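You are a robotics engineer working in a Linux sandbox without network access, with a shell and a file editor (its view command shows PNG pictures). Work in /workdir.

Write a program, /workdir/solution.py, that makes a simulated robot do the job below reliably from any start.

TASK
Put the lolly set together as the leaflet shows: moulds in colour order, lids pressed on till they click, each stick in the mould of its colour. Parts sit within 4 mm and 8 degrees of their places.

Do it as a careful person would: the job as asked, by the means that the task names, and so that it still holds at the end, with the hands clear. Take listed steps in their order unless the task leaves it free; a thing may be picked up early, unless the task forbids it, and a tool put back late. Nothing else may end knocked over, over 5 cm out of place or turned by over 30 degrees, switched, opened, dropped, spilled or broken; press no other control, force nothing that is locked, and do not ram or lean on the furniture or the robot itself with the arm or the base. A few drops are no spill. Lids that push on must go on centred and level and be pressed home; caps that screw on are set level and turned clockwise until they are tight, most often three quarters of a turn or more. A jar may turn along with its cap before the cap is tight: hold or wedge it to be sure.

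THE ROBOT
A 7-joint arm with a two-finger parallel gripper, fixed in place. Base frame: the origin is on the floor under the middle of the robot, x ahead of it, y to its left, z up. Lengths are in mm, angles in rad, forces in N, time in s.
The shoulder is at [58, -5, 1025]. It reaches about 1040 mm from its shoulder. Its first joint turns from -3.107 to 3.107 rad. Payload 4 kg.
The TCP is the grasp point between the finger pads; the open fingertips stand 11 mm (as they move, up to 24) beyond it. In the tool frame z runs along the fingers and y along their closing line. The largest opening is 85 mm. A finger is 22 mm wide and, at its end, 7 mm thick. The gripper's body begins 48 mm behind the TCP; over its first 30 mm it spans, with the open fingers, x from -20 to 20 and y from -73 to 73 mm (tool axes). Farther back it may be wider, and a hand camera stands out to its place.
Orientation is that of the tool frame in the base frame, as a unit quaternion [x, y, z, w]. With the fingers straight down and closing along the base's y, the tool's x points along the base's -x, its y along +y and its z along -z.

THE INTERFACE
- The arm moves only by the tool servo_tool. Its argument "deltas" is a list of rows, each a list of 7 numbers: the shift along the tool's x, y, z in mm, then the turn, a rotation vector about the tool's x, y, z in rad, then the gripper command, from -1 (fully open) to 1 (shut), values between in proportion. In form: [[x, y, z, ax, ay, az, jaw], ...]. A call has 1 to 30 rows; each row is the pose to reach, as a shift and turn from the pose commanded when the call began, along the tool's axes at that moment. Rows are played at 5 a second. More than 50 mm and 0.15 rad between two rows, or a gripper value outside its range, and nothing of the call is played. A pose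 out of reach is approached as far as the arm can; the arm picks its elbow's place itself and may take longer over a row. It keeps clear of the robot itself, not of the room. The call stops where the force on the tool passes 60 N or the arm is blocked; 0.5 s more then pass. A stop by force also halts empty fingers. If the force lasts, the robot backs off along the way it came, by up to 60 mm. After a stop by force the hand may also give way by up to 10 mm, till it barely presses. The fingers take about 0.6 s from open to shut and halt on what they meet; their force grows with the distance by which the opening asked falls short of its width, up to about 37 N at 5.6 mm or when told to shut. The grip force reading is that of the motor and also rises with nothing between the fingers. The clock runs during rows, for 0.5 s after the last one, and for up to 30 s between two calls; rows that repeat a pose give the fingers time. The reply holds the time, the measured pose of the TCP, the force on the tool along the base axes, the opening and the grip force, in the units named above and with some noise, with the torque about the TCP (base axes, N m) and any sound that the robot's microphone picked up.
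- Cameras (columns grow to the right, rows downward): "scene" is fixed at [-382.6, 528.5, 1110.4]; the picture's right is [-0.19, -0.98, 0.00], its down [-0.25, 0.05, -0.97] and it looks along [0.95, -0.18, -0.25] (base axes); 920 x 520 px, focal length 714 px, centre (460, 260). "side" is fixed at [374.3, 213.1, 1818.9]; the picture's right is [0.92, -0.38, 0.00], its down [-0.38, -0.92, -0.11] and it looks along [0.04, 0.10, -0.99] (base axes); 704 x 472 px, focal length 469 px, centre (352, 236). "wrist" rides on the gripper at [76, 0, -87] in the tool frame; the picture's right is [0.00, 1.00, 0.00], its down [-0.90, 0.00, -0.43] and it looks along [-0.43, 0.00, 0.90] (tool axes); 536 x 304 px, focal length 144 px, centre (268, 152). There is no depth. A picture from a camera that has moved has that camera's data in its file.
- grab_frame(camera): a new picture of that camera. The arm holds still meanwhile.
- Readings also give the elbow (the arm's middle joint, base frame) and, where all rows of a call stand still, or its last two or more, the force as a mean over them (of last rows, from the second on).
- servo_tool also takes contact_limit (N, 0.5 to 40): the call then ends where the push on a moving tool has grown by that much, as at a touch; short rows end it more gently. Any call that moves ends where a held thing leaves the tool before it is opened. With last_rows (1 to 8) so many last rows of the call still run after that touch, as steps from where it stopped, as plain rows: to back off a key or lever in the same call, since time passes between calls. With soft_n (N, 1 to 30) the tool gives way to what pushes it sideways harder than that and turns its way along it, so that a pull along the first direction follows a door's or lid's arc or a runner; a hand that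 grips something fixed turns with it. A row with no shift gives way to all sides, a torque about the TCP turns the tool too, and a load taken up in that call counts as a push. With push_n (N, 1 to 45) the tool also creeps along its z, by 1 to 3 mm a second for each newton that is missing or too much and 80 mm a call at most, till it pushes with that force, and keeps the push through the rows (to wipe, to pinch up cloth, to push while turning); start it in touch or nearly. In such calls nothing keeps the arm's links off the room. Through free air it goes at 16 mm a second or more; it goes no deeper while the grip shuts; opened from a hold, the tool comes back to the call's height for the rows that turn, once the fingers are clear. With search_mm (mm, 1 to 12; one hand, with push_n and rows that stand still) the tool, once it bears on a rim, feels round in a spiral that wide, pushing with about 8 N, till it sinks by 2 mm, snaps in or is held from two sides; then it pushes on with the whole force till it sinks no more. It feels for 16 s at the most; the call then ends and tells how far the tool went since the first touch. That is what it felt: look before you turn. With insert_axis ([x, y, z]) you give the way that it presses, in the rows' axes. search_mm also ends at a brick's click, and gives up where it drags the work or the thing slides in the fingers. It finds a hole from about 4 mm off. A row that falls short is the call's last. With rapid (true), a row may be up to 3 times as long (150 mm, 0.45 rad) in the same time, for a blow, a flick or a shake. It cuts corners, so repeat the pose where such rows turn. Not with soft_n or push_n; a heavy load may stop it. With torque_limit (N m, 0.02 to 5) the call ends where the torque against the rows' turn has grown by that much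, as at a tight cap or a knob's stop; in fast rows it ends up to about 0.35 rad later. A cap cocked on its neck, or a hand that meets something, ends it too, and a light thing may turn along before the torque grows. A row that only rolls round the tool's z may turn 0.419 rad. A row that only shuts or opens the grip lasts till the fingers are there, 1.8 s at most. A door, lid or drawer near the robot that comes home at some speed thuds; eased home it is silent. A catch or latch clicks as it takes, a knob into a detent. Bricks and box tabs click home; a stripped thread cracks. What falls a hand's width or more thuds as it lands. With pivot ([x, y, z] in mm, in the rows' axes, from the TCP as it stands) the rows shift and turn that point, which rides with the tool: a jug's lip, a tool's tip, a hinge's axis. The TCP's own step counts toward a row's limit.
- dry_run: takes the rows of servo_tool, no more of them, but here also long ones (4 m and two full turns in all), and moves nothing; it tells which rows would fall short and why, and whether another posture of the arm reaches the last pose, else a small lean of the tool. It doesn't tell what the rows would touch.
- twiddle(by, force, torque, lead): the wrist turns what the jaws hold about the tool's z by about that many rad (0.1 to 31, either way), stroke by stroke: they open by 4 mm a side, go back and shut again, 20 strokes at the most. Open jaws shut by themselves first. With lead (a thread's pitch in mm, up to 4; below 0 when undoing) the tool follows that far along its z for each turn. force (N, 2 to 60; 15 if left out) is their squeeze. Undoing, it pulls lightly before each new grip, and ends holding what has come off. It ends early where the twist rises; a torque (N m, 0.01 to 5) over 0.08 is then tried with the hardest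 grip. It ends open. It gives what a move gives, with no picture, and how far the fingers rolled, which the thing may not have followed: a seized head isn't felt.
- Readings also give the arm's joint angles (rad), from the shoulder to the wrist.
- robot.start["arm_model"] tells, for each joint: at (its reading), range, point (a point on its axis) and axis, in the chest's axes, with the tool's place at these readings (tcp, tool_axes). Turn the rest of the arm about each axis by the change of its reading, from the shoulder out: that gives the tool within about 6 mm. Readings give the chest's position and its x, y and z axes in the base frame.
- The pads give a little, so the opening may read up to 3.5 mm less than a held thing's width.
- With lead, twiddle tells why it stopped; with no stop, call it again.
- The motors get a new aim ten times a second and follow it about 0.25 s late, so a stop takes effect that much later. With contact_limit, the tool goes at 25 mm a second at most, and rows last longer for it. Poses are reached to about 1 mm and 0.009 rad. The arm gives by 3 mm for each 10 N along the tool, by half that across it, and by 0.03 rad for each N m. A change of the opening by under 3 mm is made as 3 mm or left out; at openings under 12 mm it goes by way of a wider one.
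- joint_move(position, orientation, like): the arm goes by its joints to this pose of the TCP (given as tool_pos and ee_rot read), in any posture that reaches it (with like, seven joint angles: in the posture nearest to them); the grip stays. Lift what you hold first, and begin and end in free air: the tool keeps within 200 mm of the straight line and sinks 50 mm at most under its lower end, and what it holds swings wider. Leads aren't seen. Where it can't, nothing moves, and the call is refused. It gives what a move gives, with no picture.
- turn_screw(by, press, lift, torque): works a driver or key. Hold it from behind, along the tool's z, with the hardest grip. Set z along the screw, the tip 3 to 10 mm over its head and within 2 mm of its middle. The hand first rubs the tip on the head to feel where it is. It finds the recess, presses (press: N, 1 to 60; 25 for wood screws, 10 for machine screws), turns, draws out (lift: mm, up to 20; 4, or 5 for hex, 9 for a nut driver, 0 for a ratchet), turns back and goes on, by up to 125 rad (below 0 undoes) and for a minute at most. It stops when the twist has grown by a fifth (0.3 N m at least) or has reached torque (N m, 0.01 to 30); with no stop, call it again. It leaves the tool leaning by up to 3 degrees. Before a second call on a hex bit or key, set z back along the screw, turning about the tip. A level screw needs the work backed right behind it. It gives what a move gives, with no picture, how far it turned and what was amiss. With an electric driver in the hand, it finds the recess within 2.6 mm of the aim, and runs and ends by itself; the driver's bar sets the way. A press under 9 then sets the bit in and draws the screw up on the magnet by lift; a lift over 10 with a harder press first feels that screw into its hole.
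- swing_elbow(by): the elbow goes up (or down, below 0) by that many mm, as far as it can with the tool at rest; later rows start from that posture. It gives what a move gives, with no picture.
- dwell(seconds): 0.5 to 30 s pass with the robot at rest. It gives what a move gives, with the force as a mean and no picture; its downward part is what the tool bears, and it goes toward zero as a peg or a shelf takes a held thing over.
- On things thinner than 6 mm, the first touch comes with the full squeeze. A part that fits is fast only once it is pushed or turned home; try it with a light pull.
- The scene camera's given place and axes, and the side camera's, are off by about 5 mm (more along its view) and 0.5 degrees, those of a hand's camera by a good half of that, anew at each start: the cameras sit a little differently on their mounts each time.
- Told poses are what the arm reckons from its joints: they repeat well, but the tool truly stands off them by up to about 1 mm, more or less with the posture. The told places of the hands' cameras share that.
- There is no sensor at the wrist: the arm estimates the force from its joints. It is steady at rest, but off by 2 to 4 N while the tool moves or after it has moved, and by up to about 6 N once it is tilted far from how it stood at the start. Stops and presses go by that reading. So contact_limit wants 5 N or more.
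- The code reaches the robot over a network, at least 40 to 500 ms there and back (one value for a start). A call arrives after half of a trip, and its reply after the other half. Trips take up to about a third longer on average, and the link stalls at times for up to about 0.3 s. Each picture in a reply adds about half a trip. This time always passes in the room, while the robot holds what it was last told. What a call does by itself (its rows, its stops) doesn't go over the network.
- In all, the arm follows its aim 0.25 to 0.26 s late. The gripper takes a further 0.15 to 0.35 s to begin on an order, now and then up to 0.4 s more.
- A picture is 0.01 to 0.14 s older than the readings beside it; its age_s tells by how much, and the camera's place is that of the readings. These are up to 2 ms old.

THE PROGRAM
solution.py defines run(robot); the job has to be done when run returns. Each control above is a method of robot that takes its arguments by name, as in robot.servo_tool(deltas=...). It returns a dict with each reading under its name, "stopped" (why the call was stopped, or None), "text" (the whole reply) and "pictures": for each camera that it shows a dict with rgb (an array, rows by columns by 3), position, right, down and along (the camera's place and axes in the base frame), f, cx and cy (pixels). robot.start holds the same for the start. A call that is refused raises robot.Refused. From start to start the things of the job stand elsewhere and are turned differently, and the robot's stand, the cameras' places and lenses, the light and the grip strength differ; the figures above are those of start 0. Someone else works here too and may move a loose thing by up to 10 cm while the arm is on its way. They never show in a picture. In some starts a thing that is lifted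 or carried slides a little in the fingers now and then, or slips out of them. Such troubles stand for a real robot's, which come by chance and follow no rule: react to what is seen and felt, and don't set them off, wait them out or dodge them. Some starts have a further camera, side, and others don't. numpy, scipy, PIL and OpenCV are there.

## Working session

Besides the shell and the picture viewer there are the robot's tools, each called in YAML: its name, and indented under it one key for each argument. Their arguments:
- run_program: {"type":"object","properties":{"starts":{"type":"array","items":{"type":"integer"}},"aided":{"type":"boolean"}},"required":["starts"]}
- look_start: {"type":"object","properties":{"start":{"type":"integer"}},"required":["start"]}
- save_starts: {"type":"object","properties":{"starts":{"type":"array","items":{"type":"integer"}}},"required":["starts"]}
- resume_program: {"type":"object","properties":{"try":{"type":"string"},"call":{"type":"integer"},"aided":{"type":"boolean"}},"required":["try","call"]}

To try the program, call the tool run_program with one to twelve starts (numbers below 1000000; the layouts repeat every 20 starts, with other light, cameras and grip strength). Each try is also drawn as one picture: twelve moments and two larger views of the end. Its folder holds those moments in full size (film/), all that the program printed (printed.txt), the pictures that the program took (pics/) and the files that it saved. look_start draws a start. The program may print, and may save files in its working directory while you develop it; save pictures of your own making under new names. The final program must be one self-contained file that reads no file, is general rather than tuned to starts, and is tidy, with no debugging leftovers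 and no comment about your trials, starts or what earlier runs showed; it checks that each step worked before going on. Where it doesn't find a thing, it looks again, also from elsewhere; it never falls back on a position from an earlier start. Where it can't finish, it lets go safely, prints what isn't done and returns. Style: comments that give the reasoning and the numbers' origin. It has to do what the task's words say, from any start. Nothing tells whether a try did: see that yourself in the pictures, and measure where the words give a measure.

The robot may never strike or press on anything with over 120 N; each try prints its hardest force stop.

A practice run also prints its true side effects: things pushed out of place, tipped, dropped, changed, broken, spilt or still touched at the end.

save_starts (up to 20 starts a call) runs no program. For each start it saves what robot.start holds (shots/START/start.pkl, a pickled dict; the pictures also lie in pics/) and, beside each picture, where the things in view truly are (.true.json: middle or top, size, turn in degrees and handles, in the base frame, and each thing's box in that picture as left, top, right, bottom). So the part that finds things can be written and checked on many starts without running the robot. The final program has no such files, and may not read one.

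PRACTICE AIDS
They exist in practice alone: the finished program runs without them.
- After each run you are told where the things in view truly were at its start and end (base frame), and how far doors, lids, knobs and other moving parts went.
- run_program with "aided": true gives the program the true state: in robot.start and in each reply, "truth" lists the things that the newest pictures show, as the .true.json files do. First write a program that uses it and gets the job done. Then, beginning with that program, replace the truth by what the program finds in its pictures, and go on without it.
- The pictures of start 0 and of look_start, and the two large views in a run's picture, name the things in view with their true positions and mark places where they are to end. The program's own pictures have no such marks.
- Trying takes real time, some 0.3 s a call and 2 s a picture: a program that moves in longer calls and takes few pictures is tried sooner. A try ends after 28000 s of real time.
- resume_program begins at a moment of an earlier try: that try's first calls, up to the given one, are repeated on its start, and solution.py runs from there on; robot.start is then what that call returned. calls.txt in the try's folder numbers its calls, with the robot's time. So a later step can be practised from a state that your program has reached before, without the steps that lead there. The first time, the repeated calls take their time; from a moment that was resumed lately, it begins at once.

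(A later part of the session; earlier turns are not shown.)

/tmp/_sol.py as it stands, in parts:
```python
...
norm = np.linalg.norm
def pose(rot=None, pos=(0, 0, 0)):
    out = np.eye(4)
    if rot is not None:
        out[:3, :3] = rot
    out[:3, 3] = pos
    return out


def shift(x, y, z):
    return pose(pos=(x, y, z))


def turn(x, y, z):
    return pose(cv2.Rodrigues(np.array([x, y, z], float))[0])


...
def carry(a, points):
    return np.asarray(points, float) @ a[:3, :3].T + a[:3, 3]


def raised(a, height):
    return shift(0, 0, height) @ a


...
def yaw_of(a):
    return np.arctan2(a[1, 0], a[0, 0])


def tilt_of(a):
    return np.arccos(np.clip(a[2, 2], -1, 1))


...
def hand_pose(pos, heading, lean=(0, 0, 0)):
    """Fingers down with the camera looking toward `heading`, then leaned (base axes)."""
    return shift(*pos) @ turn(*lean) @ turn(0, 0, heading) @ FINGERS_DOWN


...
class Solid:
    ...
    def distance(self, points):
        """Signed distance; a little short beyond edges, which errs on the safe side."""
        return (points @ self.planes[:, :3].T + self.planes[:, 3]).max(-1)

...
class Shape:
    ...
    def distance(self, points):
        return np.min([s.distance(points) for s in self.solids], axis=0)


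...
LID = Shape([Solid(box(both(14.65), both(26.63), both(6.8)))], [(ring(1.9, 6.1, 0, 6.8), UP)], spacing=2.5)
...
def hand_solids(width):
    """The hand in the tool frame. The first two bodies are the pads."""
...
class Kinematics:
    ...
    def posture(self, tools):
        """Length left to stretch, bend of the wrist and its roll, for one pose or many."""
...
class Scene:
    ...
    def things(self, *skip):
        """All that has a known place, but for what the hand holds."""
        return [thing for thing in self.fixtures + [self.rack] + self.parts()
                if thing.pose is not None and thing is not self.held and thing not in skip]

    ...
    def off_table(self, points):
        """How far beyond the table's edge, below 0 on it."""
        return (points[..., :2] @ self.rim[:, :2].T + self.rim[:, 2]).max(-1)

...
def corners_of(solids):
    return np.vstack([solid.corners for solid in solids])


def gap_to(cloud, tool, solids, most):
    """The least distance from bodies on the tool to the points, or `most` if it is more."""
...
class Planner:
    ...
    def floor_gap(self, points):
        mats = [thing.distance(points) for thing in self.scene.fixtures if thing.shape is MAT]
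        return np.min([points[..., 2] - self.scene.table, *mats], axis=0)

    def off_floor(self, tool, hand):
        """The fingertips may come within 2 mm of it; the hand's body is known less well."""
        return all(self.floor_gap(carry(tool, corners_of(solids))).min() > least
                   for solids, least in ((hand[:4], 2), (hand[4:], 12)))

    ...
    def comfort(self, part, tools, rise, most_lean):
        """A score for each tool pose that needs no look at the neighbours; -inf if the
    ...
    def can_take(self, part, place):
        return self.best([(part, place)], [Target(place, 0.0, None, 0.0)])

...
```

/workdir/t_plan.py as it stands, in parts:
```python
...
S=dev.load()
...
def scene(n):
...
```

```bash
cd /workdir && cat src/g_plan.py
```

```text
# ----------------------------------------------------------------------------
# Choosing grips, places and ways
# ----------------------------------------------------------------------------

# How each kind of part is handled.
#   seat      height of its middle over the rack's middle, once it is home
#   entry     how far above that it first meets the hole, mould or slot
#   lean      the most that the hand may lean there; lids need a straight push
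#   axis      the better closing line: 0 across its thin way, 1 across its wide way
#   points    (height on its axis, reach of the fingertips beyond that) of the grips
#   rests     turns about its wide way in which it lies or stands by itself
Kind = namedtuple("Kind", "seat entry lean axis points rests")
KINDS = {
    MOULD: Kind(23.0, 55.0, 1.1, 1, [*product((33, 25), (10, 6, 2, -2)), (0, 7), (-25, 7)], (0, 1.53, -1.53)),
    LID: Kind(67.3, 7.5, 0.5, 1, [(0, depth) for depth in (4.5, 3, 1.5, 0, -1.5)], (0, np.pi / 2, -np.pi / 2)),
    STICK: Kind(66.0, 60.0, 0.95, 0, [(36, 10), *product((40, 28), (3, 0, -3))], (np.pi / 2, -np.pi / 2)),
}
HOVER = 14.0  # a part waits this far above its entry
CLEAR = 45.0  # this far up the hand is clear of a part, and a part of the 30 mm deep block

# A place to put a part. `index` is the hole of the rack, or None for a rest on the way.
Target = namedtuple("Target", "pose entry index worth")
Move = namedtuple("Move", "score part grip opening target release")
Rake = namedtuple("Rake", "score part tools stroke")


@lru_cache(maxsize=None)
def section(shape, axis):
    """Points 2 mm apart on the plane between the pads, and the body's thickness at each."""
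    body = shape.solids[0]
    spans = [[0.0] if k == axis else np.arange(body.low[k] + 1, body.high[k], 2) for k in range(3)]
    points = np.array(list(product(*spans)))
    points = points[body.distance(points) < 0]
    faces = body.planes[body.planes[:, axis] > 0.1]
    return points, -2 * ((points @ faces[:, :3].T + faces[:, 3]) / faces[:, axis]).max(1)


class Grip:
    """`hold` is the tool's pose in the part's frame; the pads close along the part's `axis`."""

    def __init__(self, shape, axis, hold):
        self.axis, self.hold = axis, hold
        points, thickness = section(shape, axis)
        x, _, z = carry(inverse(hold), points).T
        tip = fingertip(thickness.max())
        under = (abs(x) < 10) & (z < tip) & (z > tip - 38)
        self.area = 4.0 * under.sum()
        self.width = round(thickness[under].max() if under.any() else thickness.max())


@lru_cache(maxsize=None)
def grips_of(shape):
    """Both closing lines, the camera on either side, the fingers from all round."""
    grips = []
    angles = np.radians([4, 9, 16, 24, 33, 45, 58, 74, 90, 106, 122, 135, 150, 165])
    for axis, side, angle, (height, depth) in product((0, 1), (1, -1), [0, np.pi, *angles, *-angles],
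                                                      KINDS[shape].points):
        closing = np.eye(3)[axis]
        fingers = carry(turn(*closing * angle), -UP)
        hold = pose(np.array([np.cross(side * closing, fingers), side * closing, fingers]).T, height * UP)
        grips.append(Grip(shape, axis, hold @ shift(0, 0, depth - fingertip(section(shape, axis)[1].max()))))
    return [grip for grip in grips if grip.area >= 70]


def backed_off(tool, distance):
    """Out the way the open hand comes in: square to its closing line first, then straight up."""
    way = UP - tool[2, 1] * tool[:3, 1]
    return raised(shift(*way / norm(way) * min(distance, 20)) @ tool, max(distance - 20, 0))


def corners_of(solids):
    return np.vstack([solid.corners for solid in solids])


def gap_to(cloud, tool, solids, most):
    """The least distance from bodies on the tool to the points, or `most` if it is more."""
    local = carry(inverse(tool), cloud)
    low, high = np.min([s.low for s in solids], 0), np.max([s.high for s in solids], 0)
    local = local[((local > low - most) & (local < high + most)).all(1)]
    for solid in solids:
        near = local[((local > solid.low - most) & (local < solid.high + most)).all(1)]
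        if len(near):
            most = min(most, solid.distance(near).min())
    return most


class Planner:
    def __init__(self, scene):
        self.scene, self.kin = scene, scene.kin
        self.failed = []  # (part, tool pose) of grips and approaches that went wrong

    def cloud(self, *skip):
        """Points on everything that the hand could hit; mats count as floor."""
        return np.vstack([carry(thing.pose, thing.shape.skin)
                          for thing in self.scene.things(*skip) if thing.shape is not MAT])

    def floor_gap(self, points):
        mats = [thing.distance(points) for thing in self.scene.fixtures if thing.shape is MAT]
        return np.min([points[..., 2] - self.scene.table, *mats], axis=0)

    def off_floor(self, tool, hand):
        """The fingertips may come within 2 mm of it; the hand's body is known less well."""
        return all(self.floor_gap(carry(tool, corners_of(solids))).min() > least
                   for solids, least in ((hand[:4], 2), (hand[4:], 12)))

    def room(self, tool, grip, cloud):
        """(clearance, opening) for the hand to come or go at this pose. The cloud includes
        the part itself, so that a wide opening wins wherever the neighbours allow it."""
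        cloud = cloud[norm(cloud - tool[:3, 3], axis=1) < 380]
        shut = hand_solids(grip.width)
        if not self.off_floor(tool, shut):
            return -1, None
        best, limit = (-1, None), gap_to(cloud, tool, shut[4:], 8.0)
        for spare in (18, 12, 8):
            gap, hand = limit, hand_solids(grip.width + spare)
            if min(gap, spare / 2) <= max(best[0], 2.5):
                break
            for distance in (0, 18, CLEAR):
                gap = gap_to(cloud, backed_off(tool, distance), hand, gap) if gap > 2.5 else gap
            if gap > max(best[0], 2.5) and self.off_floor(tool, hand):
                best = gap, grip.width + spare
        return best

    def comfort(self, part, tools, rise, most_lean):
        """A score for each tool pose that needs no look at the neighbours; -inf if the
        arm can't go there and straight up from there."""
        lean = np.arccos(np.clip(-tools[:, 2, 2], -1, 1))
        able = self.kin.reaches(tools) & self.kin.reaches(raised(tools, rise))
        able &= (lean < most_lean) & (abs(tools[:, 2, 1]) < 0.6)
        # There may be a wall at the table's end: the wrist stays over the table or near the robot.
        wrist = tools[:, :3, 3] - self.kin.hand * tools[:, :3, 2]
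        able &= ((self.scene.off_table(wrist) < np.maximum(self.scene.off_table(tools[:, :3, 3]) + 30, -20))
                 | (norm(wrist[:, :2] - self.kin.shoulder[:2], axis=1) < 430))
        slack, _, roll = self.kin.posture(raised(tools, rise))
        score = -lean / most_lean - 0.05 * abs(roll) - 0.02 * np.maximum(35 - slack, 0)
        for other, tool in self.failed:
            if other is part:
                score -= 1.5 * (abs(tools - tool) < [0.25, 0.25, 0.25, 25]).all((1, 2))
        return np.where(able, score, -np.inf)

    def best(self, places, targets, grip=None):
        """The best Move of one of the (part, pose) pairs to one of the targets, or None.
        With a grip, the part is in the hand already."""
        shape, held = places[0][0].shape, grip is not None
        kind, grips = KINDS[shape], [grip] if held else grips_of(shape)
        holds = np.array([g.hold for g in grips])
        firmness = np.array([1.5 * min(g.area / 280, 1) + 0.4 * (g.axis == kind.axis) for g in grips])
        picks = np.array([np.zeros(1) if held else self.comfort(part, place @ holds, CLEAR, 1.45)
                          for part, place in places])
        puts = np.array([target.worth + self.comfort(places[0][0], target.pose @ holds, max(target.entry + HOVER, CLEAR),
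                                                     1.5 if target.index is None else kind.lean) for target in targets])
        scores = picks[:, None] + puts + firmness

        @lru_cache(maxsize=None)
        def surroundings(p, t):
            part, place = places[p]
            return np.vstack([self.cloud(part), carry(place if t is None else targets[t].pose, shape.skin)])

        @lru_cache(maxsize=None)
        def room(p, t, g):
            place = places[p][1] if t is None else targets[t].pose
            return self.room(place @ holds[g], grips[g], surroundings(p, t))

        # Clearances are dear, and add 4 at the most: stop when that can't help the rest.
        best = None
        for flat in np.argsort(-scores, axis=None):
            p, t, g = np.unravel_index(flat, scores.shape)
            if scores[p, t, g] + 4 <= (best.score + 0.05 if best else -np.inf):
                break
            gap_in, opening = (8, None) if held else room(p, None, g)
            gap_out, release = room(p, t, g) if gap_in > 0 else (-1, None)
            score = scores[p, t, g] + 0.3 * gap_in + 0.2 * gap_out
            if gap_out > 0 and (best is None or score > best.score):
                best = Move(score, places[p][0], grips[g], opening, targets[t], release)
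        return best

    def goals(self, shape, index):
        """The part's place in the set; it fits either way round."""
        place = self.scene.seat(shape, index)
        return [Target(place @ way, KINDS[shape].entry, index, 0.0) for way in (np.eye(4), HALF_TURN)]

    def rests(self, part):
        """Places to put a part down and take it anew: two open spots within easy reach,
        level under all of it, and for a stick the block's empty slots."""
        scene = self.scene
        spots = np.array([self.kin.around(scene.bearing + side, radius, scene.table + 4)
                          for side in np.arange(-0.9, 0.9, 0.04) for radius in range(400, 720, 20)])
        free, level = -scene.off_table(spots), np.inf
        for thing in scene.things(part):
            outside = (abs(carry(inverse(thing.pose), spots)[:, :2]) - thing.shape.hull.high[:2]).max(1)
            if thing.shape is MAT:
                level = np.minimum(level, abs(outside))
            else:
                free = np.minimum(free, outside if thing.shape in (RACK, HOLDER) else thing.distance(spots))
        merit = np.minimum(np.minimum(free, 2 * level), 110)
        merit -= 0.1 * abs(norm(spots[:, :2] - self.kin.shoulder[:2], axis=1) - 560)
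        targets = []
        for _ in range(2):
            spot, room = spots[merit.argmax()], np.minimum(free - 10, level)[merit.argmax()]
            merit[norm(spots - spot, axis=1) < 130] = -np.inf
            floor = scene.table + 8 * (self.floor_gap(spot) < 0)
            for tilt, yaw in product(KINDS[part.shape].rests, np.arange(12) * np.pi / 6):
                place = flat_pose(*spot[:2], 0, yaw) @ turn(0, tilt, 0)
                corners = carry(place, part.shape.corners)
                if norm(corners[:, :2] - spot[:2], axis=1).max() < room:
                    targets.append(Target(raised(place, floor - corners[:, 2].min()), 8.0, None, 0.0))
        if part.shape is STICK:
            targets += [Target(slot @ way, 30.0, None, 0.0) for slot in scene.slots for way in (np.eye(4), HALF_TURN)
                        if all(other.distance(slot[:3, 3]) > 15 for other in scene.things() if other.shape in KINDS)]
        return targets

    def can_take(self, part, place):
        return self.best([(part, place)], [Target(place, 0.0, None, 0.0)])

    def detour(self, part, goals, grip=None):
        """The first Move of the shortest chain of rests that ends at one of the goals:
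        a part that lies the wrong way is turned and stood up step by step."""
        if not grip and not self.can_take(part, part.pose):
            return None
        rests = left = self.rests(part)
        for _ in range(3 if goals else 0):
            onward = [self.best([(part, rest.pose)], goals) for rest in left]
            leading = [rest._replace(worth=move.score - 5) for rest, move in zip(left, onward) if move]
            left = [rest for rest, move in zip(left, onward) if not move]
            if not leading:
                break
            move = self.best([(part, part.pose)], leading, grip)
            if move:
                return move
            goals = sorted(leading, key=lambda rest: -rest.worth)[:24]
        return self.best([(part, None)], rests, grip) if grip and rests else None

    def raking(self, lid):
        """For a lid that no grip reaches, as behind the row of sticks: the best push with the
        shut fingertips that brings it within reach. Returns a Rake, or None."""
        scene, others = self.scene, [t for t in self.scene.things(lid) if t.shape is not MAT]

        def footing(place):
            return np.array([self.floor_gap(carry(place, points)).min() for points in (LID.skin, [(0, 0, 0)])])

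        rakes = []
        for axis, side, veer in product((0, 1), (1, -1), (0, 0.22, -0.22)):
            # A flat pusher keeps a face square as long as it veers by no more than this.
            face = side * lid.pose[:3, axis] * [1, 1, 0]
            way = carry(turn(0, 0, veer), face / norm(face))
            ends = []
            for length in range(15, 270, 15):
                place = shift(*way * length) @ lid.pose
                if (abs(footing(place) - footing(lid.pose)).max() > 2.5 or scene.off_table(place[:3, 3]) > -35
                        or min(other.distance(carry(place, LID.skin)).min() for other in others) < 3 or len(ends) > 2):
                    break
                if self.can_take(lid, place):
                    ends.append(length)
            pusher = ends and self.pusher(lid, face / norm(face), way * ends[-1])
            if pusher:
                score = pusher[0] + 0.5 * len(ends) - ends[-1] / 100 - 2 * abs(veer)
                rakes.append(Rake(score, lid, pusher[1], way * ends[-1]))
        return max(rakes, key=first, default=None)

    def pusher(self, lid, face, stroke):
        """(score, tool pose) with the fingertips just behind the lid and 3 mm over the floor."""
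        hand, cloud, own = hand_solids(0), self.cloud(lid), carry(lid.pose, LID.skin)
        behind = lid.pose[:3, 3] + face * (((own - lid.pose[:3, 3]) @ face).min() - 8)
        swept = behind + np.linspace(-15 * face, stroke, 12)[:, None] + box(both(12), both(12), [0])
        floor = self.scene.table + 8 * (self.floor_gap(swept * [1, 1, 0] + (self.scene.table + 4) * UP).min() < 0)
        best = None
        for heading, lean, toward in product(np.arange(4) * np.pi / 2, (0, 0.15, 0.3, 0.45, 0.6), np.arange(8) * np.pi / 4):
            tool = hand_pose(behind, np.arctan2(face[1], face[0]) + heading, carry(turn(0, 0, toward), face) * lean)
            tips = carry(tool, corners_of(hand[:4]))
            low = tips[tips[:, 2] < tips[:, 2].min() + 10]
            tool = raised(shift(*(behind - low.mean(0)) * [1, 1, 0]) @ tool, floor + 3 - low[:, 2].min())
            stops = np.array([shift(*stroke * share) @ tool for share in np.linspace(0, 1, 7)])
            score = self.comfort(lid, stops, 30, 1.0).min() - 0.3 * abs(np.sin(2 * toward))
            if score + 3 <= (best[0] if best else -np.inf):
                continue
            for _ in range(10):  # back off until it can be lowered past the lid
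                if min(gap_to(own, raised(stops[0], up), hand, 5.0) for up in (0, 10, 20)) > 4:
                    break
                stops[0] = shift(*-3 * face) @ stops[0]
            gap = min(gap_to(cloud, stop, hand, 12.0) for stop in stops)
            if gap > 5 and self.off_floor(tool, hand) and (best is None or score + gap / 4 > best[0]):
                best = score + gap / 4, (stops[0], stops[-1])
        return best

    def route(self, arm, end, load, least_height):
        """The lowest way to `end` on which the hand and its load keep 15 mm off
        everything; only straight above its two ends may it be less."""
        start, cloud = arm.aim, self.cloud()
        solids = hand_solids(round(arm.width)) + load
        corners = corners_of(solids)
        lowest = max(start[2, 3], end[2, 3], least_height)
        for height in np.arange(lowest, max(lowest, self.scene.table + 400) + 1, 15):
            poses = arm.path(start, end, height)
            for tool in (p for a, b in zip([start] + poses, poses) for p in between(a, b, 14, 0.1)):
                aside = min(norm((tool - p)[:2, 3]) + 100 * norm((tool - p)[:3, :3], 2) for p in (start, end))
                need = min(15, 0.5 * aside - 1)
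                if self.floor_gap(carry(tool, corners)).min() < need or gap_to(cloud, tool, solids, 16.0) < need:
                    break
            else:
                return poses
        raise Trouble("there is no free way")
```

```bash
cd /workdir && cat src/h_job.py dev_tail.py t_plan.py ed.py
```

```text
# ----------------------------------------------------------------------------
# The job
# ----------------------------------------------------------------------------

# Where to try next when a part meets the rim of its place (mm; across and along the rack's holes).
DITHER = ((0, 0), (0, 0), (0.7, 0), (-0.7, 0), (0, 0.8), (0, -0.8), (1.3, 0), (-1.3, 0), (0, 0))


class Job:
    def __init__(self, robot):
        self.robot, self.arm = robot, Arm(robot)
        self.scene = Scene(robot, self.arm)
        self.planner = Planner(self.scene)
        self.grip = None
        self.surveys = 0
        self.fresh = False  # nothing has been touched since the last look round

    def travel(self, tool):
        """A load is carried low, so that it has not far to fall. The empty hand stays
        above the height of a mould, in case one has been put in its way."""
        least = 0 if self.scene.held else self.scene.table + 140
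        self.arm.fly(self.planner.route(self.arm, tool, self.scene.load(), least))

    def back_off(self):
        bend, end = (backed_off(self.arm.aim, distance) for distance in (20, CLEAR))
        self.arm.fly(between(self.arm.aim, bend, 12) + between(bend, end, 20))

    # --- taking a part

    def pick(self, move):
        arm, scene, part, grip = self.arm, self.scene, move.part, move.grip
        arm.jaw = jaw_command(move.opening)
        self.travel(backed_off(part.pose @ grip.hold, CLEAR))
        view = scene.look()
        if not self.fresh:
            scene.check(view, [part])
        self.fresh = False
        fit = scene.confirm(part, [view], part.pose)
        if fit:
            part.pose = settled(fit.pose)
        tool = part.pose @ grip.hold
        try:
            if not fit and scene.gone(part, [view]):
                raise Trouble(f"the {part.name} is not where it was")
            arm.line(backed_off(tool, 28), 12)
            arm.feel(backed_off(tool, 20), 5, 7)
            if arm.feel(tool, 5, 7):
                arm.line(raised(arm.at, 1.5))
                if norm((arm.at - tool)[:3, 3]) > 5:
                    raise Trouble(f"the fingers met something above the {part.name}")
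            # Asking for 9 mm less gives the full squeeze, and tells an empty hand by its width.
            arm.set_jaw(grip.width - 9)
            if abs(arm.width - grip.width) > 4:
                arm.set_jaw(move.opening)
                raise Trouble(f"the fingers missed the {part.name}")
        except Trouble:
            self.planner.failed.append((part, tool))
            part.pose = None
            raise
        # Closing has centred the part and squared it to the pads.
        off = (inverse(arm.at) @ tool)[:3, 3] * [1, 0, 1]
        scene.held, scene.in_hand, self.grip = part, shift(*off) @ inverse(grip.hold), grip
        self.back_off()

    # --- putting it in its place

    def open_holes(self, part):
        """The holes at which the part could go home now."""
        below = {MOULD: None, LID: MOULD, STICK: LID}[part.shape]
        return [index for index in (range(5) if part.shape is LID else [part.label])
                if not self.scene.seated(part.shape, index) and (not below or self.scene.seated(below, index))]

    def destination(self, wish):
        """Where the held part can go, the way it really sits in the hand: to the wished
        target if possible, else to another hole, else to a rest."""
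        planner, part = self.planner, self.scene.held
        grip = Grip(part.shape, self.grip.axis, inverse(self.scene.in_hand))
        grip.width = self.grip.width
        goals = [goal for index in self.open_holes(part) for goal in planner.goals(part.shape, index)]
        wished = [wish] if wish and wish.index is None else [g for g in goals if wish and g.index == wish.index]
        for targets in (wished, goals if wish else []):
            move = targets and planner.best([(part, None)], targets, grip)
            if move:
                return move
        move = planner.detour(part, goals, grip)
        if not move:
            raise Trouble(f"there is no place for the {part.name}")
        return move

    def view_from_above(self, hover, target):
        """A picture with the camera straight over the mould, or as near to that as the arm
        can go: there an error in the height does not shift it."""
        scene = self.scene
        hover = raised(hover, 8)
        offset = np.r_[(target.pose - hover @ scene.mount)[:2, 3], 0]
        for angle in (0, 0.6, -0.6, 1.2, -1.2):
            tool = shift(*carry(turn(0, 0, angle), offset)) @ hover
            solids = hand_solids(self.grip.width) + scene.load()
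            if scene.kin.reaches(tool) and gap_to(self.planner.cloud(), tool, solids, 15.0) >= 14:
                self.travel(tool)
                return [scene.look()]
        return []

    def locate(self, target, views):
        """The target as these pictures show it: the rack's hole, the mould's rim or the lid's slot."""
        scene, shape = self.scene, self.scene.held.shape
        if target.index is None:
            return target.pose
        fit = scene.fit_rack(views, scene.rack.pose, (3, 2, 1.5))
        LOG('rack', '', len(views), fit)
        if fit.seen > 30 and fit.support < 0.3:
            raise Trouble("the rack has been moved")
        if shape is MOULD or norm(fit.x[:2]) > 2.5:
            scene.move_rack(shift(0, 0, -fit.x[2]) @ fit.pose)
        place = scene.seat(shape, target.index)
        if shape is not MOULD:
            base = scene.seated(MOULD if shape is LID else LID, target.index)
            fit = scene.fit_near(base, views, base.pose, (1.5, 0.4, 0.015, 0.03), (3, 2, 1.5, 1.2))
            LOG('base', base.name, len(views), fit)
            if fit.seen > 20 and fit.support < 0.25:
                raise Trouble(f"the {base.name} is not where it was")
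            base.pose = fit.pose
            top = carry(fit.pose, base.shape.hull.high * UP)
            place = flat_pose(*top[:2], place[2, 3], yaw_of(fit.pose))
        return facing(place, target.pose)

    def insert(self, wish):
        """Lowers the held part into its place. If it lands on the rim: up, look, try again."""
        arm, scene, part = self.arm, self.scene, self.scene.held
        for dither in DITHER:
            for _ in range(3):
                move = self.destination(wish)
                wish = target = move.target
                hover = raised(target.pose @ move.grip.hold, target.entry + HOVER)
                views = self.view_from_above(hover, target) if part.shape is LID and target.index is not None else []
                self.travel(hover)
                views.append(scene.look())
                if not scene.fit_in_hand(views[-1]):
                    break
            place = self.locate(target, views)
            if target.index is None and not self.fresh:
                scene.check(views[-1])
            self.fresh = False
            tool = place @ shift(*np.array(dither) * (1 if part.shape is LID else 2), 0) @ inverse(scene.in_hand)
            arm.line(raised(tool, target.entry + 6), 8)
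            arm.feel(raised(tool, -1.5), 2.5 if part.shape is LID else 5, 6)
            left = (arm.at - tool)[2, 3]
            LOG('insert', part.name, dither, round(left, 1), arm.force, np.degrees(np.arccos(-tool[2, 2])).round())
            if left < 3.5:
                return move, place
            arm.line(raised(tool, target.entry + HOVER), 15)
        self.planner.failed.append((part, tool))
        raise Trouble(f"the {part.name} does not go in")

    def press(self, limits):
        """Presses down ever harder till the lid clicks, and takes the load off again."""
        arm, start = self.arm, self.arm.aim
        for limit in limits:
            if "snap" in arm.heard or (start - arm.at)[2, 3] > 9:
                break
            # The arm gives by about 0.8 mm for each newton.
            arm.feel(raised(start, -10 - limit), 2.5 if limit < 40 else 5, limit)
            LOG('press', limit, arm.force, (start - arm.at)[2, 3].round(1), arm.heard)
            arm.line(raised(start, (arm.at - start)[2, 3] + 0.5))
        return "snap" in arm.heard

    def press_with_fingertips(self, lid):
        """For a lid that is stiffer than the pads can hold."""
        arm = self.arm
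        arm.set_jaw(0)
        tips = carry(pose(arm.aim[:3, :3]), corners_of(hand_solids(0)[:2]))
        lowest = tips[tips[:, 2] < tips[:, 2].min() + 1].mean(0)
        tool = pose(arm.aim[:3, :3], carry(lid.pose, LID.hull.high * UP) - lowest)
        arm.line(raised(tool, 8), 12)
        arm.feel(raised(tool, -4), 2.5, 6)
        clicked = self.press((25, 40, 40))
        self.back_off()
        return clicked

    def put(self, wish):
        arm, scene, part = self.arm, self.scene, self.scene.held
        arm.heard = ""
        move, place = self.insert(wish)
        index = move.target.index
        to_click = part.shape is LID and index is not None
        if to_click:
            self.press((14, 24))
        elif arm.force[2] > 3:
            arm.line(raised(arm.at, 0.3))
        arm.set_jaw(move.release)
        scene.held, part.pose = None, place
        self.back_off()
        fit = scene.confirm(part, [scene.look()], place)
        if not fit or norm((fit.pose - place)[:3, 3]) > 4 or norm(rotvec(inverse(place) @ fit.pose)) > 0.12:
            raise Trouble(f"the {part.name} does not sit as it should")
        part.pose = settled(fit.pose)
        if to_click and "snap" not in arm.heard and not self.press_with_fingertips(part):
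            print(f"The lid of the {COLOURS[index]} mould was pressed hard, but no click was heard.")
        if index is not None:
            part.hole, part.pose[2, 3] = index, place[2, 3] - 1.3 * to_click

    # --- the order of work

    def next_move(self):
        """Moulds from red to blue, then lids, then sticks. A part that can't be had yet is
        passed over, and a later step is begun only after several looks for it."""
        scene, planner = self.scene, self.planner
        for parts in (scene.moulds, scene.lids, scene.sticks):
            waiting = [part for part in parts if part.hole is None and self.open_holes(part)]
            for index in range(5):
                ready = [part for part in waiting if part.pose is not None and index in self.open_holes(part)]
                if ready:
                    goals = planner.goals(ready[0].shape, index)
                    moves = (planner.detour(part, goals) for part in ready)
                    move = planner.best([(part, part.pose) for part in ready], goals) or next(filter(None, moves), None)
                    if move:
                        return move
        return None

    def recover(self):
        """Gets clear of whatever was touched, and looks round anew."""
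        arm, scene = self.arm, self.scene
        arm.take(self.robot.dwell(seconds=1.0))
        if scene.held and abs(arm.width - self.grip.width) > 5:
            print(f"The {scene.held.name} has slipped out of the fingers.")
            scene.held.pose, scene.held = None, None
        arm.play(between(arm.aim, raised(arm.aim, 30), 15))
        self.travel(scene.kin.stance(scene.kin.around(scene.bearing, 450, scene.table + 280), 0.3))
        if scene.held:
            scene.fit_in_hand(scene.look())
        else:
            arm.set_jaw(85)
        self.surveys += 1
        scene.survey((0, 0.17, -0.17)[self.surveys % 3])
        self.fresh = True

    def work(self):
        scene, wish, idle = self.scene, None, 0
        scene.first_survey()
        self.fresh = True
        trouble = False
        for _ in range(45):
            try:
                if trouble:
                    self.recover()
                    trouble = False
                if not scene.held:
                    move = self.next_move()
                    if not move:
                        if all(part.hole is not None for part in scene.parts()) or idle > 2:
                            break
                        idle += 1
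                        raise Trouble("no part can be taken")
                    wish = move.target
                    self.pick(move)
                self.put(wish)
            except Trouble as what:
                print(f"Looking again: {what}.")
                LOG('trouble', what)
                trouble = True
        self.travel(scene.kin.stance(scene.kin.around(scene.bearing, 450, scene.table + 280), 0.3))
        print('done', [part.name for part in scene.parts() if part.hole is None])


def run(robot):
    Job(robot).work()


import pickle as _pk, time as _tm
_L=[]; _N=[0]
def LOG(*a):
    def f(x):
        if isinstance(x,Fit): return 'sup %.2f seen %.0f x %s'%(x.support,x.seen,np.array2string(x.x,precision=2,suppress_small=True,max_line_width=200))
        if isinstance(x,np.ndarray): return np.array2string(x,precision=1,suppress_small=True)
        return str(x)
    _L.append('%d '%_N[0]+' '.join(map(f,a)))
class _Rec:
    def __init__(s, r): s.r=r; s.start=r.start; s.Refused=r.Refused; s.log=[('start',{},r.start)]
    def __getattr__(s, n):
        f=getattr(s.r,n)
        def g(**k):
            rep=f(**k); s.log.append((n,k,rep)); _N[0]+=1
            extra=[l for l in rep['text'].splitlines() if l.startswith('heard')]
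            if rep['stopped'] and 'force' not in rep['stopped'] or extra: LOG('  reply',rep['stopped'],extra)
            return rep
        return g
_run=run
def run(robot):
    rec=_Rec(robot)
    try: _run(rec)
    finally:
        open('log.txt','w').write('\n'.join(_L)+'\n'); _pk.dump(rec.log,open('log.pkl','wb'))
import sys,time,numpy as np,dev,pickle
S=dev.load()
class FakeRobot: pass
def scene(n):
    d=pickle.load(open(f'scenes/{n}.pkl','rb'))
    R=FakeRobot(); R.start=d['start']; arm=S.Arm(R)
    sc=S.Scene.__new__(S.Scene); sc.arm=arm; sc.kin=arm.kin; sc.held=None
    sc.rack=S.Thing('rack',S.RACK); sc.moulds=[S.Thing(c+' mould',S.MOULD,k) for k,c in enumerate(S.COLOURS)]
    sc.sticks=[S.Thing(c+' stick',S.STICK,k) for k,c in enumerate(S.COLOURS)]; sc.lids=[S.Thing('lid',S.LID) for c in S.COLOURS]
    for t,(n_,p) in zip([sc.rack]+sc.parts(),d['things']): t.pose=p
    sc.fixtures=[S.Thing(n_,getattr(S,n_.upper()),place=p) for n_,p in d['fixtures']]
    sc.slots,sc.table,sc.rim,sc.bearing=d['slots'],d['table'],d['rim'],d['bearing']
    return sc
def lean(t): return np.degrees(np.arccos(-t[2,2]))
def one(n):
    sc=scene(n); P=S.Planner(sc); arm=sc.arm; out=f'{n}:'; t0=time.process_time()
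    arm.aim=sc.kin.stance(sc.kin.around(sc.bearing,450,1020),0.3)
    def do(m):
        a=m.part.pose@m.grip.hold; b=m.target.pose@m.grip.hold; s=''
        arm.width=m.opening
        try:
            P.route(arm,S.backed_off(a,45),[],0); arm.aim=S.backed_off(a,45); arm.width=m.grip.width
            sc.held=m.part
            load=[S.Solid(S.carry(S.inverse(m.grip.hold),q.corners)) for q in m.part.shape.solids]
            r=P.route(arm,S.raised(b,m.target.entry+S.HOVER),load,0)
        except S.Trouble: s='NOWAY'
        sc.held=None; m.part.pose=m.target.pose; m.part.hole=m.target.index; arm.aim=S.backed_off(b,45)
        return f" {'xy'[m.grip.axis]}{lean(a):.0f}>{lean(b):.0f}{'' if m.opening-m.grip.width==18 else '!%d'%(m.opening-m.grip.width)}{'' if m.grip.area>150 else 'a%d'%m.grip.area}{s}"
    for group in (sc.moulds,sc.lids,sc.sticks):
        out+=' |'
        for k in range(5):
            for rep in range(4):
                parts=[p for p in group if p.hole is None] if group is sc.lids else [group[k]]
                goals=P.goals(parts[0].shape,k)
                m=P.best([(p,p.pose) for p in parts],goals)
                if m: out+=do(m); break
                ms=[m for m in (P.detour(p,goals) for p in parts) if m]
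                if not ms and group is sc.lids:
                    r=P.raking(parts[0])
                    if r: out+=' RAKE%.0f(l%.0f s%.1f)'%(S.norm(r.stroke),lean(r.tools[0]),r.score); parts[0].pose=S.shift(*r.stroke)@parts[0].pose; continue
                if not ms: out+=' FAIL'; break
                m=max(ms,key=lambda m:m.score); out+=' ['+do(m)+' t%.0f]'%np.degrees(S.tilt_of(m.target.pose))
    return out+f' {time.process_time()-t0:.0f}s'
if __name__=='__main__':
    from multiprocessing import Pool
    for o in Pool(2).imap(one,[int(a) for a in sys.argv[1:]] or range(20)): print(o,flush=True)
def sub(f,a,b):
    f='/workdir/src/'+f if '/' not in f else f
    s=open(f).read(); assert s.count(a)==1,(f,a,s.count(a)); open(f,'w').write(s.replace(a,b))
```

```bash
cd /workdir && cat dev.py t_p2.py; ls; ls runs shots | head -80
```

```text
import pickle,glob,sys,os,time
def load(*mods):
    src=''.join(open(f'/workdir/src/{m}.py').read() for m in mods) if mods else ''.join(open(f).read() for f in sorted(glob.glob('/workdir/src/*.py')))
    open('/tmp/_sol.py','w').write(src+'\ndef LOG(*a): pass\n'); sys.path.insert(0,'/tmp'); sys.modules.pop('_sol',None); sys.dont_write_bytecode=True
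    import _sol; return _sol
def things(shots):
    th={}
    for s in shots:
        for t in s['truth'] or []: th[(t['name'],tuple(t['centre']))]=t
    return list(th.values())
import numpy as np
np.set_printoptions(precision=2,suppress=True,linewidth=200)
import cv2
def views_of(S,shots,M=np.eye(4)):
    g=np.mean([S.white_balance(s['pic']['rgb']) for s in shots[:3]],0)
    E0=S.pose(np.array([[0,-.9028,-.4301],[1,0,0],[0,-.4301,.9028]]),[76.3,0,-86.7])
    vs=[S.View(s['pic'],g,S.pose(S.camera_pose(s['pic'])[:3,:3]@E0[:3,:3].T,s['at'][:3,3]),s['w'],E0@M) for s in shots]
    for v,s in zip(vs,shots): v.raw=s['pic']['rgb']; v.tag=s.get('tag')
    return vs
def tpose(S,t): return S.flat_pose(*t['centre'],np.radians(t['yaw']))
def overlay(S,v,items,k=4,pad=14,size=None):
    im=cv2.resize(v.raw[:,:,::-1],None,fx=k,fy=k,interpolation=cv2.INTER_CUBIC); pts=[]
    for shape,label,T,*o in items:
        e=S.find_edges(shape,label,v,T,o[0] if o else (),1.2)
        pts.append(v.pixels(S.carry(T,shape.corners)))
        if not e: continue
        uv=v.pixels(S.carry(T,e[0]))
        for a,b,f in zip(uv,e[2],e[3]):
            cv2.circle(im,tuple(int(x) for x in (a+.5)*k),1,(255,0,255) if f>0.3 and np.linalg.norm(a-b)<0.7 else (255,255,0),-1)
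    pts=np.vstack(pts)
    if size:
        c=((pts.min(0)+pts.max(0))/2*k); return cv2.getRectSubPix(im,size,(float(np.clip(c[0],0,im.shape[1])),float(np.clip(c[1],0,im.shape[0]))))
    return im
def grid(ims,c,f='v/a.jpg'):
    ims=list(ims)
    while len(ims)%c: ims.append(ims[0]*0)
    cv2.imwrite('/workdir/'+f,np.vstack([np.hstack(ims[i:i+c]) for i in range(0,len(ims),c)]))
from t_plan import *
for n in range(20):
    sc=scene(n); P=S.Planner(sc); B=[t for t in sc.fixtures if t.name=='block'][0].pose
    if B[0,0]<0: B=B@S.HALF_TURN
    for l in sc.lids:
        q=S.inverse(B)@l.pose
        if q[1,3]>0 or abs(q[1,3])<45:
            d=l.pose[:2,3]-sc.kin.shoulder[:2]
            G=S.grips_of(S.LID); H=np.array([g.hold for g in G]); ok=np.isfinite(P.comfort(l,l.pose@H,45,1.45))
            def feas(skip):
                c=P.cloud(*skip); return sum(P.room(l.pose@g.hold,g,c)[0]>0 for g,o in zip(G,ok) if o)
            others=[x for x in sc.lids if x is not l]
            f=feas(others); s=''
            if not f:
                import itertools
                for k in (1,2,3):
                    r=[[x.name[0] for x in c] for c in itertools.combinations(sc.sticks,k) if feas(others+list(c))]
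                    if r: s=str(r); break
            print(n,'s %.0f d %.0f z %.0f yaw %.0f tilt %.0f r %.0f radial %.0f'%(*q[:3,3],np.degrees(S.wrap(2*S.yaw_of(q))/2),np.degrees(S.tilt_of(q)),S.norm(d),np.degrees(np.arctan2(d[1],d[0])-S.yaw_of(B))),'grips',f,s)
cal.pkl
crop.py
dev.py
dev_tail.py
ed.py
ex1.py
ex2.py
ex3.py
ex4.py
ex5.py
ex6.py
ex7.py
lg.py
lib0.py
pics
replay.py
runs
scenes
sheet.py
shots
solution.py
src
start0
summ.py
t_cal.py
t_cal2.py
t_cal3.py
t_cal4.py
t_col.py
t_dim.py
t_dim2.py
t_dim3.py
t_dim4.py
t_find.py
t_lid.py
t_ortho.py
t_p2.py
t_plan.py
t_s2.py
t_s3.py
t_s4.py
t_survey.py
t_tab.py
t_tab2.py
v
runs:
002_start1
003_start0
004_start0
005_start0
005_start1
006_start13
006_start17
006_start19
006_start3
006_start4
006_start6
007_start0
008_start0
009_start0
010_start10
010_start12
010_start16
010_start2
010_start5
010_start7
010_start8
010_start9
011_start0
011_start1
011_start11
011_start13
011_start14
011_start15
011_start17
011_start18
011_start19
011_start3
011_start4
011_start6
012_start14
012_start17
012_start6
013_start2
013_start3

shots:
0
1
10
11
12
13
14
15
16
17
18
19
2
3
4
5
6
7
8
9
```

```bash
cd /workdir && timeout 550 python t_plan.py
```

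```text
0: | y16>16 y9>9 y0>0 y0>0 y0>0 | y9>9 y0>0 y0>0 y4>4 RAKE45(l17 s3.7) y16>16!12 | y16>16 x24>24 x4>4 x16>16 x9>9 8s
1: | y0>0 y0>0 y0>0 y0>0 y0>0 | y4>4 y8>16 y7>24 x9>9 x4>4 | x0>0 x16>16 x0>0 x9>9 x4>4 5s
2: | y0>0 y0>0 y0>0 y0>0 y0>0 | y0>0 y0>0 y0>0 y0>0 x9>9 | x0>0 x4>4 x0>0 x0>0 x0>0 3s
3: | y0>0 y0>0 y0>0 y0>0 y0>0 | y0>0 y0>0 y0>0 y0>0 y0>0 | x0>0 x0>0 x0>0 x0>0 x0>0 3s
4: | y0>0 y0>0 y0>0 y0>0 y0>0 | y0>0 y3>16 y0>0!12 y0>0 FAIL | x4>4 x33>33 x0>0 x24>24 x9>9 9s
5: | y9>9 y9>9 y0>0 y0>0 y0>0 | y0>0 y0>0 y0>0 x3>9 x0>0 | x0>0 x9>9 x0>0 x4>4 x0>0 4s
6: | y0>0 y0>0 [ y10>2 t88] y55>33 y0>0 y0>0 | y0>0 y0>0 y0>0 y0>0 y31>4 | x0>0 x16>16 x0>0 x16>16 x9>9 6s
7: | y4>4 y0>0 [ y13>74 t0] y0>0 y0>0 y0>0 | y0>0 y0>0 y0>0 y0>0 y0>0 | x0>0 x0>0 x0>0 x0>0 x0>0 6s
8: | y0>0 y0>0 y0>0 y0>0 y0>0 | y0>0 y0>0 y0>0 x0>0 RAKE90(l26 s1.5) y9>9 | x0>0 x16>16 x0>0 x9>9 x4>4 10s
9: | y0>0 y0>0 y0>0 y0>0 y4>4 | y0>0 y0>0 y8>9 x4>4 x9>9 | x4>4 x33>33 x0>0 x24>24 x16>16 5s
10: | y0>0 y0>0 [ y30>58 t0] y0>0 y0>0 y0>0 | y0>0 y0>0 y0>0 y4>4 RAKE45(l9 s2.3) y0>0 | x0>0 x4>4 x0>0 x0>0 x0>0 11s
11: | y0>0 y0>0 y0>0 y0>0 y0>0 | y0>0 y0>0 y0>0 y18>0 x0>0 | x0>0 x0>0 x0>0 x0>0 x0>0 3s
12: | y0>0 y0>0 y0>0 y16>16 y4>4 | y0>0 y0>0 y0>0 y0>0 y15>0 | x0>0 x0>0 x0>0 x0>0 x0>0 2s
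13: | y0>0 y0>0 y0>0 y16>16 y9>9 | y0>0 y0>0 y0>0 y6>9 RAKE75(l26 s1.3) y5>24 | x4>4 x16>16 x0>0 x9>9 y16>16 4s
14: | y0>0 x0>0 y0>0 y0>0 y0>0 | y0>0 y0>0 y7>9 y4>24 RAKE45(l17 s3.1) y4>4 | x0>0 x16>16 x0>0 x9>9 x4>4 12s
15: | y4>4 y0>0 y0>0 y0>0 y0>0 | y0>0 y0>0 y14>4 y0>0 x2>16 | x9>9 x16>16 x9>9 x16>16 x9>9 3s
16: | y0>0 y0>0 [ y13>74 t0] y0>0 y0>0 y0>0 | y20>0 y0>0 y6>16 y10>16 y9>9 | x0>0 x16>16 x0>0 x9>9 x4>4 3s
17: | y0>0 y0>0 FAIL y0>0 y0>0 | y0>0 y0>0 y16>4 y6>16 y17>24 | x0>0 x0>0 x0>0 x0>0 x0>0 3s
18: | y0>0 y0>0 y0>0 y0>0 y0>0 | y0>0 y0>0 y0>0 y0>0 y9>16 | x0>0 x9>9 x0>0 x4>4 x0>0 3s
19: | y0>0 y0>0 [ y19>18 t88] [ y30>58 t0] y0>0 y0>0 y0>0 | y0>0 y17>0 y9>9!12 y0>0 FAIL | x0>0 x16>16 x0>0 x9>9 y9>9 14s
```

```bash
cd /workdir && ls shots/4 shots/4/pics shots/17/pics; python - <<'E'
import cv2,numpy as np,glob
ims=[]
for n in (4,19,17):
    f=glob.glob(f'/workdir/shots/{n}/pics/*scene.png')[0]
    ims.append(cv2.imread(f))
    print(ims[-1].shape)
ims=[cv2.resize(i,(920,520)) for i in ims]
cv2.imwrite('/workdir/v/a.jpg',np.vstack(ims))
E
```

```text
shots/17/pics:
000_scene.json
000_scene.png
000_scene.true.json
000_side.json
000_side.png
000_side.true.json
000_wrist.json
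000_wrist.png
000_wrist.true.json

shots/4:
pics
start.pkl

shots/4/pics:
000_scene.json
000_scene.png
000_scene.true.json
000_side.json
000_side.png
000_side.true.json
000_wrist.json
000_wrist.png
000_wrist.true.json
(520, 920, 3)
(520, 920, 3)
(520, 920, 3)
```

View /workdir/v/a.jpg

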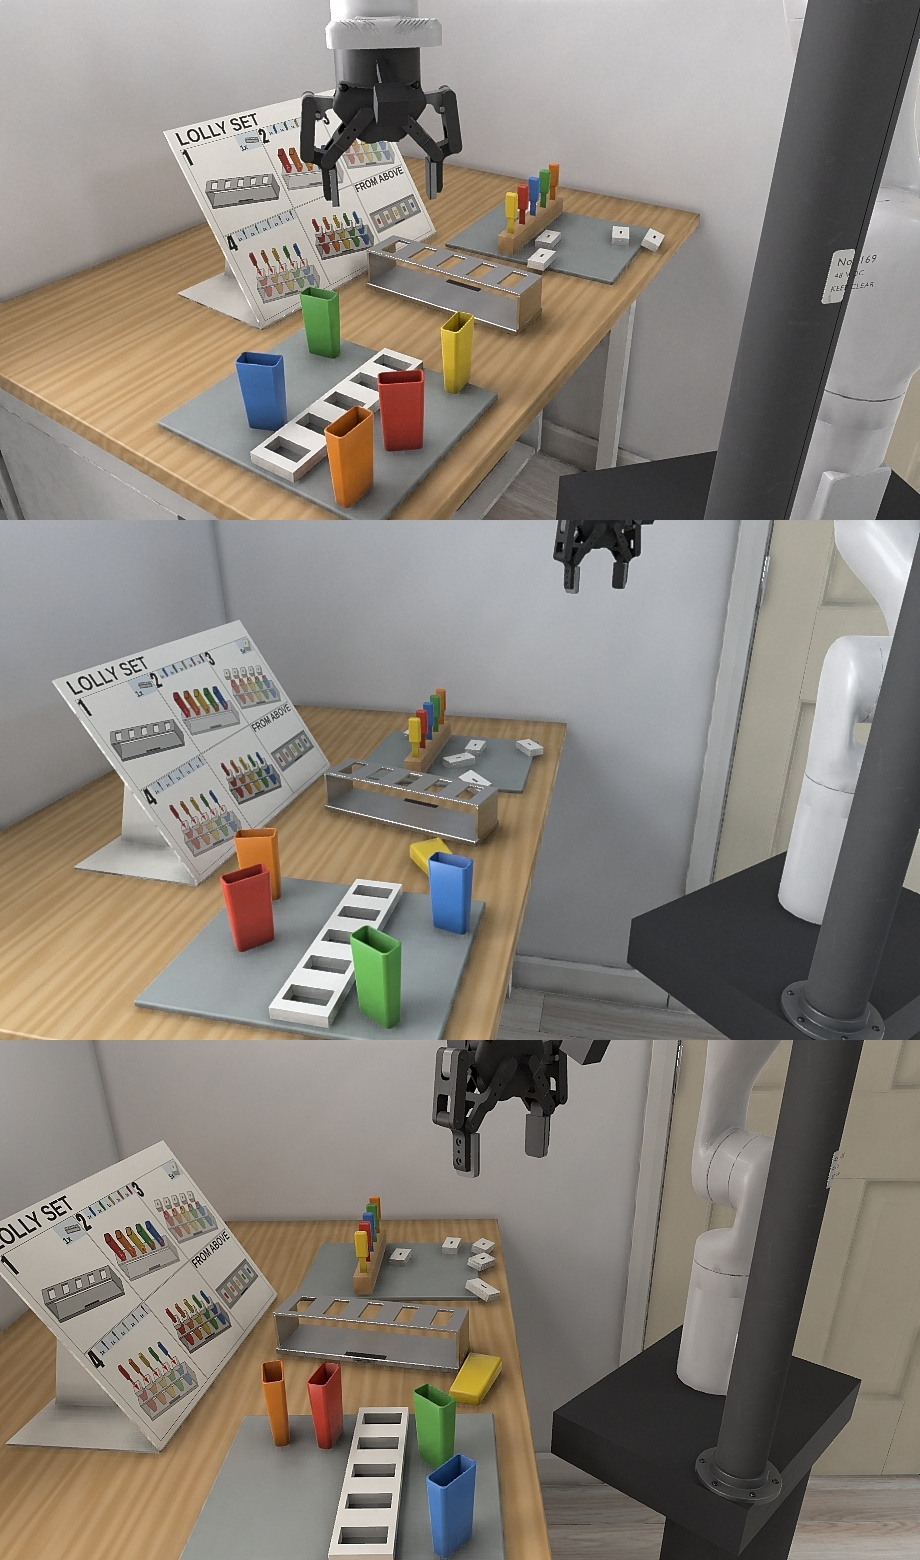

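```bash
cd /workdir && cat > t_p3.py <<'E'
from t_plan import *
import cv2
def top(sc,extra=(),f='v/a.jpg',k=1.0):
    im=np.full((1100,1100,3),255,np.uint8)
    P=lambda p:np.c_[550-p[:,1]*k*0.62,1050-p[:,0]*k].astype(np.int32) if 0 else np.c_[800-p[:,1]*0.7,900-p[:,0]*0.7].astype(np.int32)
    for t in sc.things():
        for s in t.shape.solids:
            cv2.polylines(im,[cv2.convexHull(P(S.carry(t.pose,s.corners)))],True,(0,0,0))
    return im
for n in (4,19):
    sc=scene(n); P=S.Planner(sc)
    B=[t for t in sc.fixtures if t.name=='block'][0].pose
    lid=[l for l in sc.lids if not P.can_take(l,l.pose)]
    print(n,len(lid),'shoulder',sc.kin.shoulder,'block',B[:3,3],np.degrees(S.yaw_of(B)),'mats',[(t.pose[:3,3],np.degrees(S.yaw_of(t.pose))) for t in sc.fixtures if t.name=='mat'])
    for l in sc.lids:
        if l is not lid[-1]: l.pose=None
    l=lid[-1]; print(l.pose[:3,3],np.degrees(S.yaw_of(l.pose)),np.degrees(S.tilt_of(l.pose)), 'leaflet',[t.pose[:3,3] for t in sc.fixtures if t.name=='leaflet'])
    others=[t for t in sc.things(l) if t.shape is not S.MAT]
    def footing(place): return np.array([P.floor_gap(S.carry(place, points)).min() for points in (S.LID.skin, [(0, 0, 0)])])
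    for axis,side,veer in S.product((0,1),(1,-1),(0,.22,-.22)):
        face=side*l.pose[:3,axis]*[1,1,0]; way=S.carry(S.turn(0,0,veer),face/S.norm(face)); s=''
        for L in range(15,300,15):
            place=S.shift(*way*L)@l.pose
            if abs(footing(place)-footing(l.pose)).max()>2.5: s+='F';break
            if sc.off_table(place[:3,3])>-35: s+='T';break
            if min(o.distance(S.carry(place,S.LID.skin)).min() for o in others)<3: s+='O';break
            s+='+' if P.can_take(l,place) else '.'
        print(axis,side,veer,way,s)
E
python t_p3.py
```

```text
4 1 shoulder [  59.9   -0.2 1024.8] block [777.43  45.37 739.86] -41.95232052359762 mats [(array([324.25, 439.49, 739.86]), np.float64(46.206779018713995)), (array([750.03,  17.44, 739.86]), np.float64(48.322405617231226))]
[864.43  31.32 755.85] 46.70641716622636 0.0 leaflet [array([674.95, 370.3 , 739.86])]
0 1 0 [0.69 0.73 0.  ] .+++.F
0 1 0.22 [0.51 0.86 0.  ] .++++F
0 1 -0.22 [0.83 0.56 0.  ] .+++.F
0 -1 0 [-0.69 -0.73  0.  ] .O
0 -1 0.22 [-0.51 -0.86  0.  ] .O
0 -1 -0.22 [-0.83 -0.56  0.  ] .O
1 1 0 [-0.73  0.69  0.  ] .......+++++++F
1 1 0.22 [-0.86  0.51  0.  ] .....O
1 1 -0.22 [-0.56  0.83  0.  ] ....++++++++++F
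1 -1 0 [ 0.73 -0.69  0.  ] ...F
1 -1 0.22 [ 0.86 -0.51  0.  ] ...F
1 -1 -0.22 [ 0.56 -0.83  0.  ] ....F
19 1 shoulder [  60.1   -0.1 1024.8] block [746.39 155.12 739.72] -44.828988146628326 mats [(array([302.01, 543.4 , 739.72]), np.float64(44.9327746804364)), (array([718.01, 127.33, 739.72]), np.float64(44.90185159420747))]
[856.05 125.05 755.37] 34.69219373574445 0.0 leaflet [array([661.92, 479.72, 739.72])]
0 1 0 [0.82 0.57 0.  ] ....F
0 1 0.22 [0.68 0.73 0.  ] ....F
0 1 -0.22 [0.93 0.38 0.  ] ....F
0 -1 0 [-0.82 -0.57  0.  ] .O
0 -1 0.22 [-0.68 -0.73  0.  ] .O
0 -1 -0.22 [-0.93 -0.38  0.  ] .O
1 1 0 [-0.57  0.82  0.  ] ....++++++++++.F
1 1 0.22 [-0.73  0.68  0.  ] .......++++++++F
1 1 -0.22 [-0.38  0.93  0.  ] .++++++++++F
1 -1 0 [ 0.57 -0.82  0.  ] ..F
1 -1 0.22 [ 0.73 -0.68  0.  ] ..F
1 -1 -0.22 [ 0.38 -0.93  0.  ] ..F
```

```bash
cd /workdir && cat > t_p3.py <<'E'
from t_plan import *
from itertools import product
for n,L,veer in ((4,105,-.22),(19,60,-.22),(19,105,0)):
    sc=scene(n); P=S.Planner(sc)
    lid=[l for l in sc.lids if not P.can_take(l,l.pose)][-1]
    for l in sc.lids:
        if l is not lid: l.pose=None
    face=lid.pose[:3,1]*[1,1,0]; stroke=S.carry(S.turn(0,0,veer),face)*L
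    hand, cloud, own = S.hand_solids(0), P.cloud(lid), S.carry(lid.pose, S.LID.skin)
    behind = lid.pose[:3, 3] + face * (((own - lid.pose[:3, 3]) @ face).min() - 8)
    floor=sc.table+8
    res=[]
    for heading, lean, toward in product(np.arange(4) * np.pi / 2, (0.15, 0.3, 0.45, 0.6,0.75), np.arange(16) * np.pi / 8):
        tool = S.hand_pose(behind, np.arctan2(face[1], face[0]) + heading, S.carry(S.turn(0, 0, toward), face) * lean)
        tips = S.carry(tool, S.corners_of(hand[:4]))
        low = tips[tips[:, 2] < tips[:, 2].min() + 10]
        tool = S.raised(S.shift(*(behind - low.mean(0)) * [1, 1, 0]) @ tool, floor + 3 - low[:, 2].min())
        stops = np.array([S.shift(*stroke * share) @ tool for share in np.linspace(0, 1, 7)])
        for _ in range(10):
            if min(S.gap_to(own, S.raised(stops[0], up), hand, 5.0) for up in (0, 10, 20)) > 4: break
            stops[0] = S.shift(*-3 * face) @ stops[0]
        c=P.comfort(lid, stops, 30, 1.0).min(); gap = [S.gap_to(cloud, stop, hand, 12.0) for stop in stops]
        sl=sc.kin.posture(S.raised(stops[0],30))
        if sl[0]>0 and min(gap)>0: res.append((round(heading,1),lean,round(toward,2),c,round(min(gap),1),np.round(sl,1),P.off_floor(tool,hand),round(tool[2,1],2)))
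    print(n,len(res))
    for r in res: print(r)
E
python t_p3.py
```

```text
4 1
(np.float64(1.6), 0.6, np.float64(1.57), np.float64(-1.0184232569916478), np.float64(2.6), array([15.2,  1.1,  0.5]), True, np.float64(0.56))
19 1
(np.float64(1.6), 0.45, np.float64(1.96), np.float64(-inf), np.float64(0.5), array([9.7, 1.2, 0.3]), True, np.float64(0.4))
19 1
(np.float64(1.6), 0.45, np.float64(1.96), np.float64(-inf), np.float64(0.5), array([9.7, 1.2, 0.3]), True, np.float64(0.4))
```

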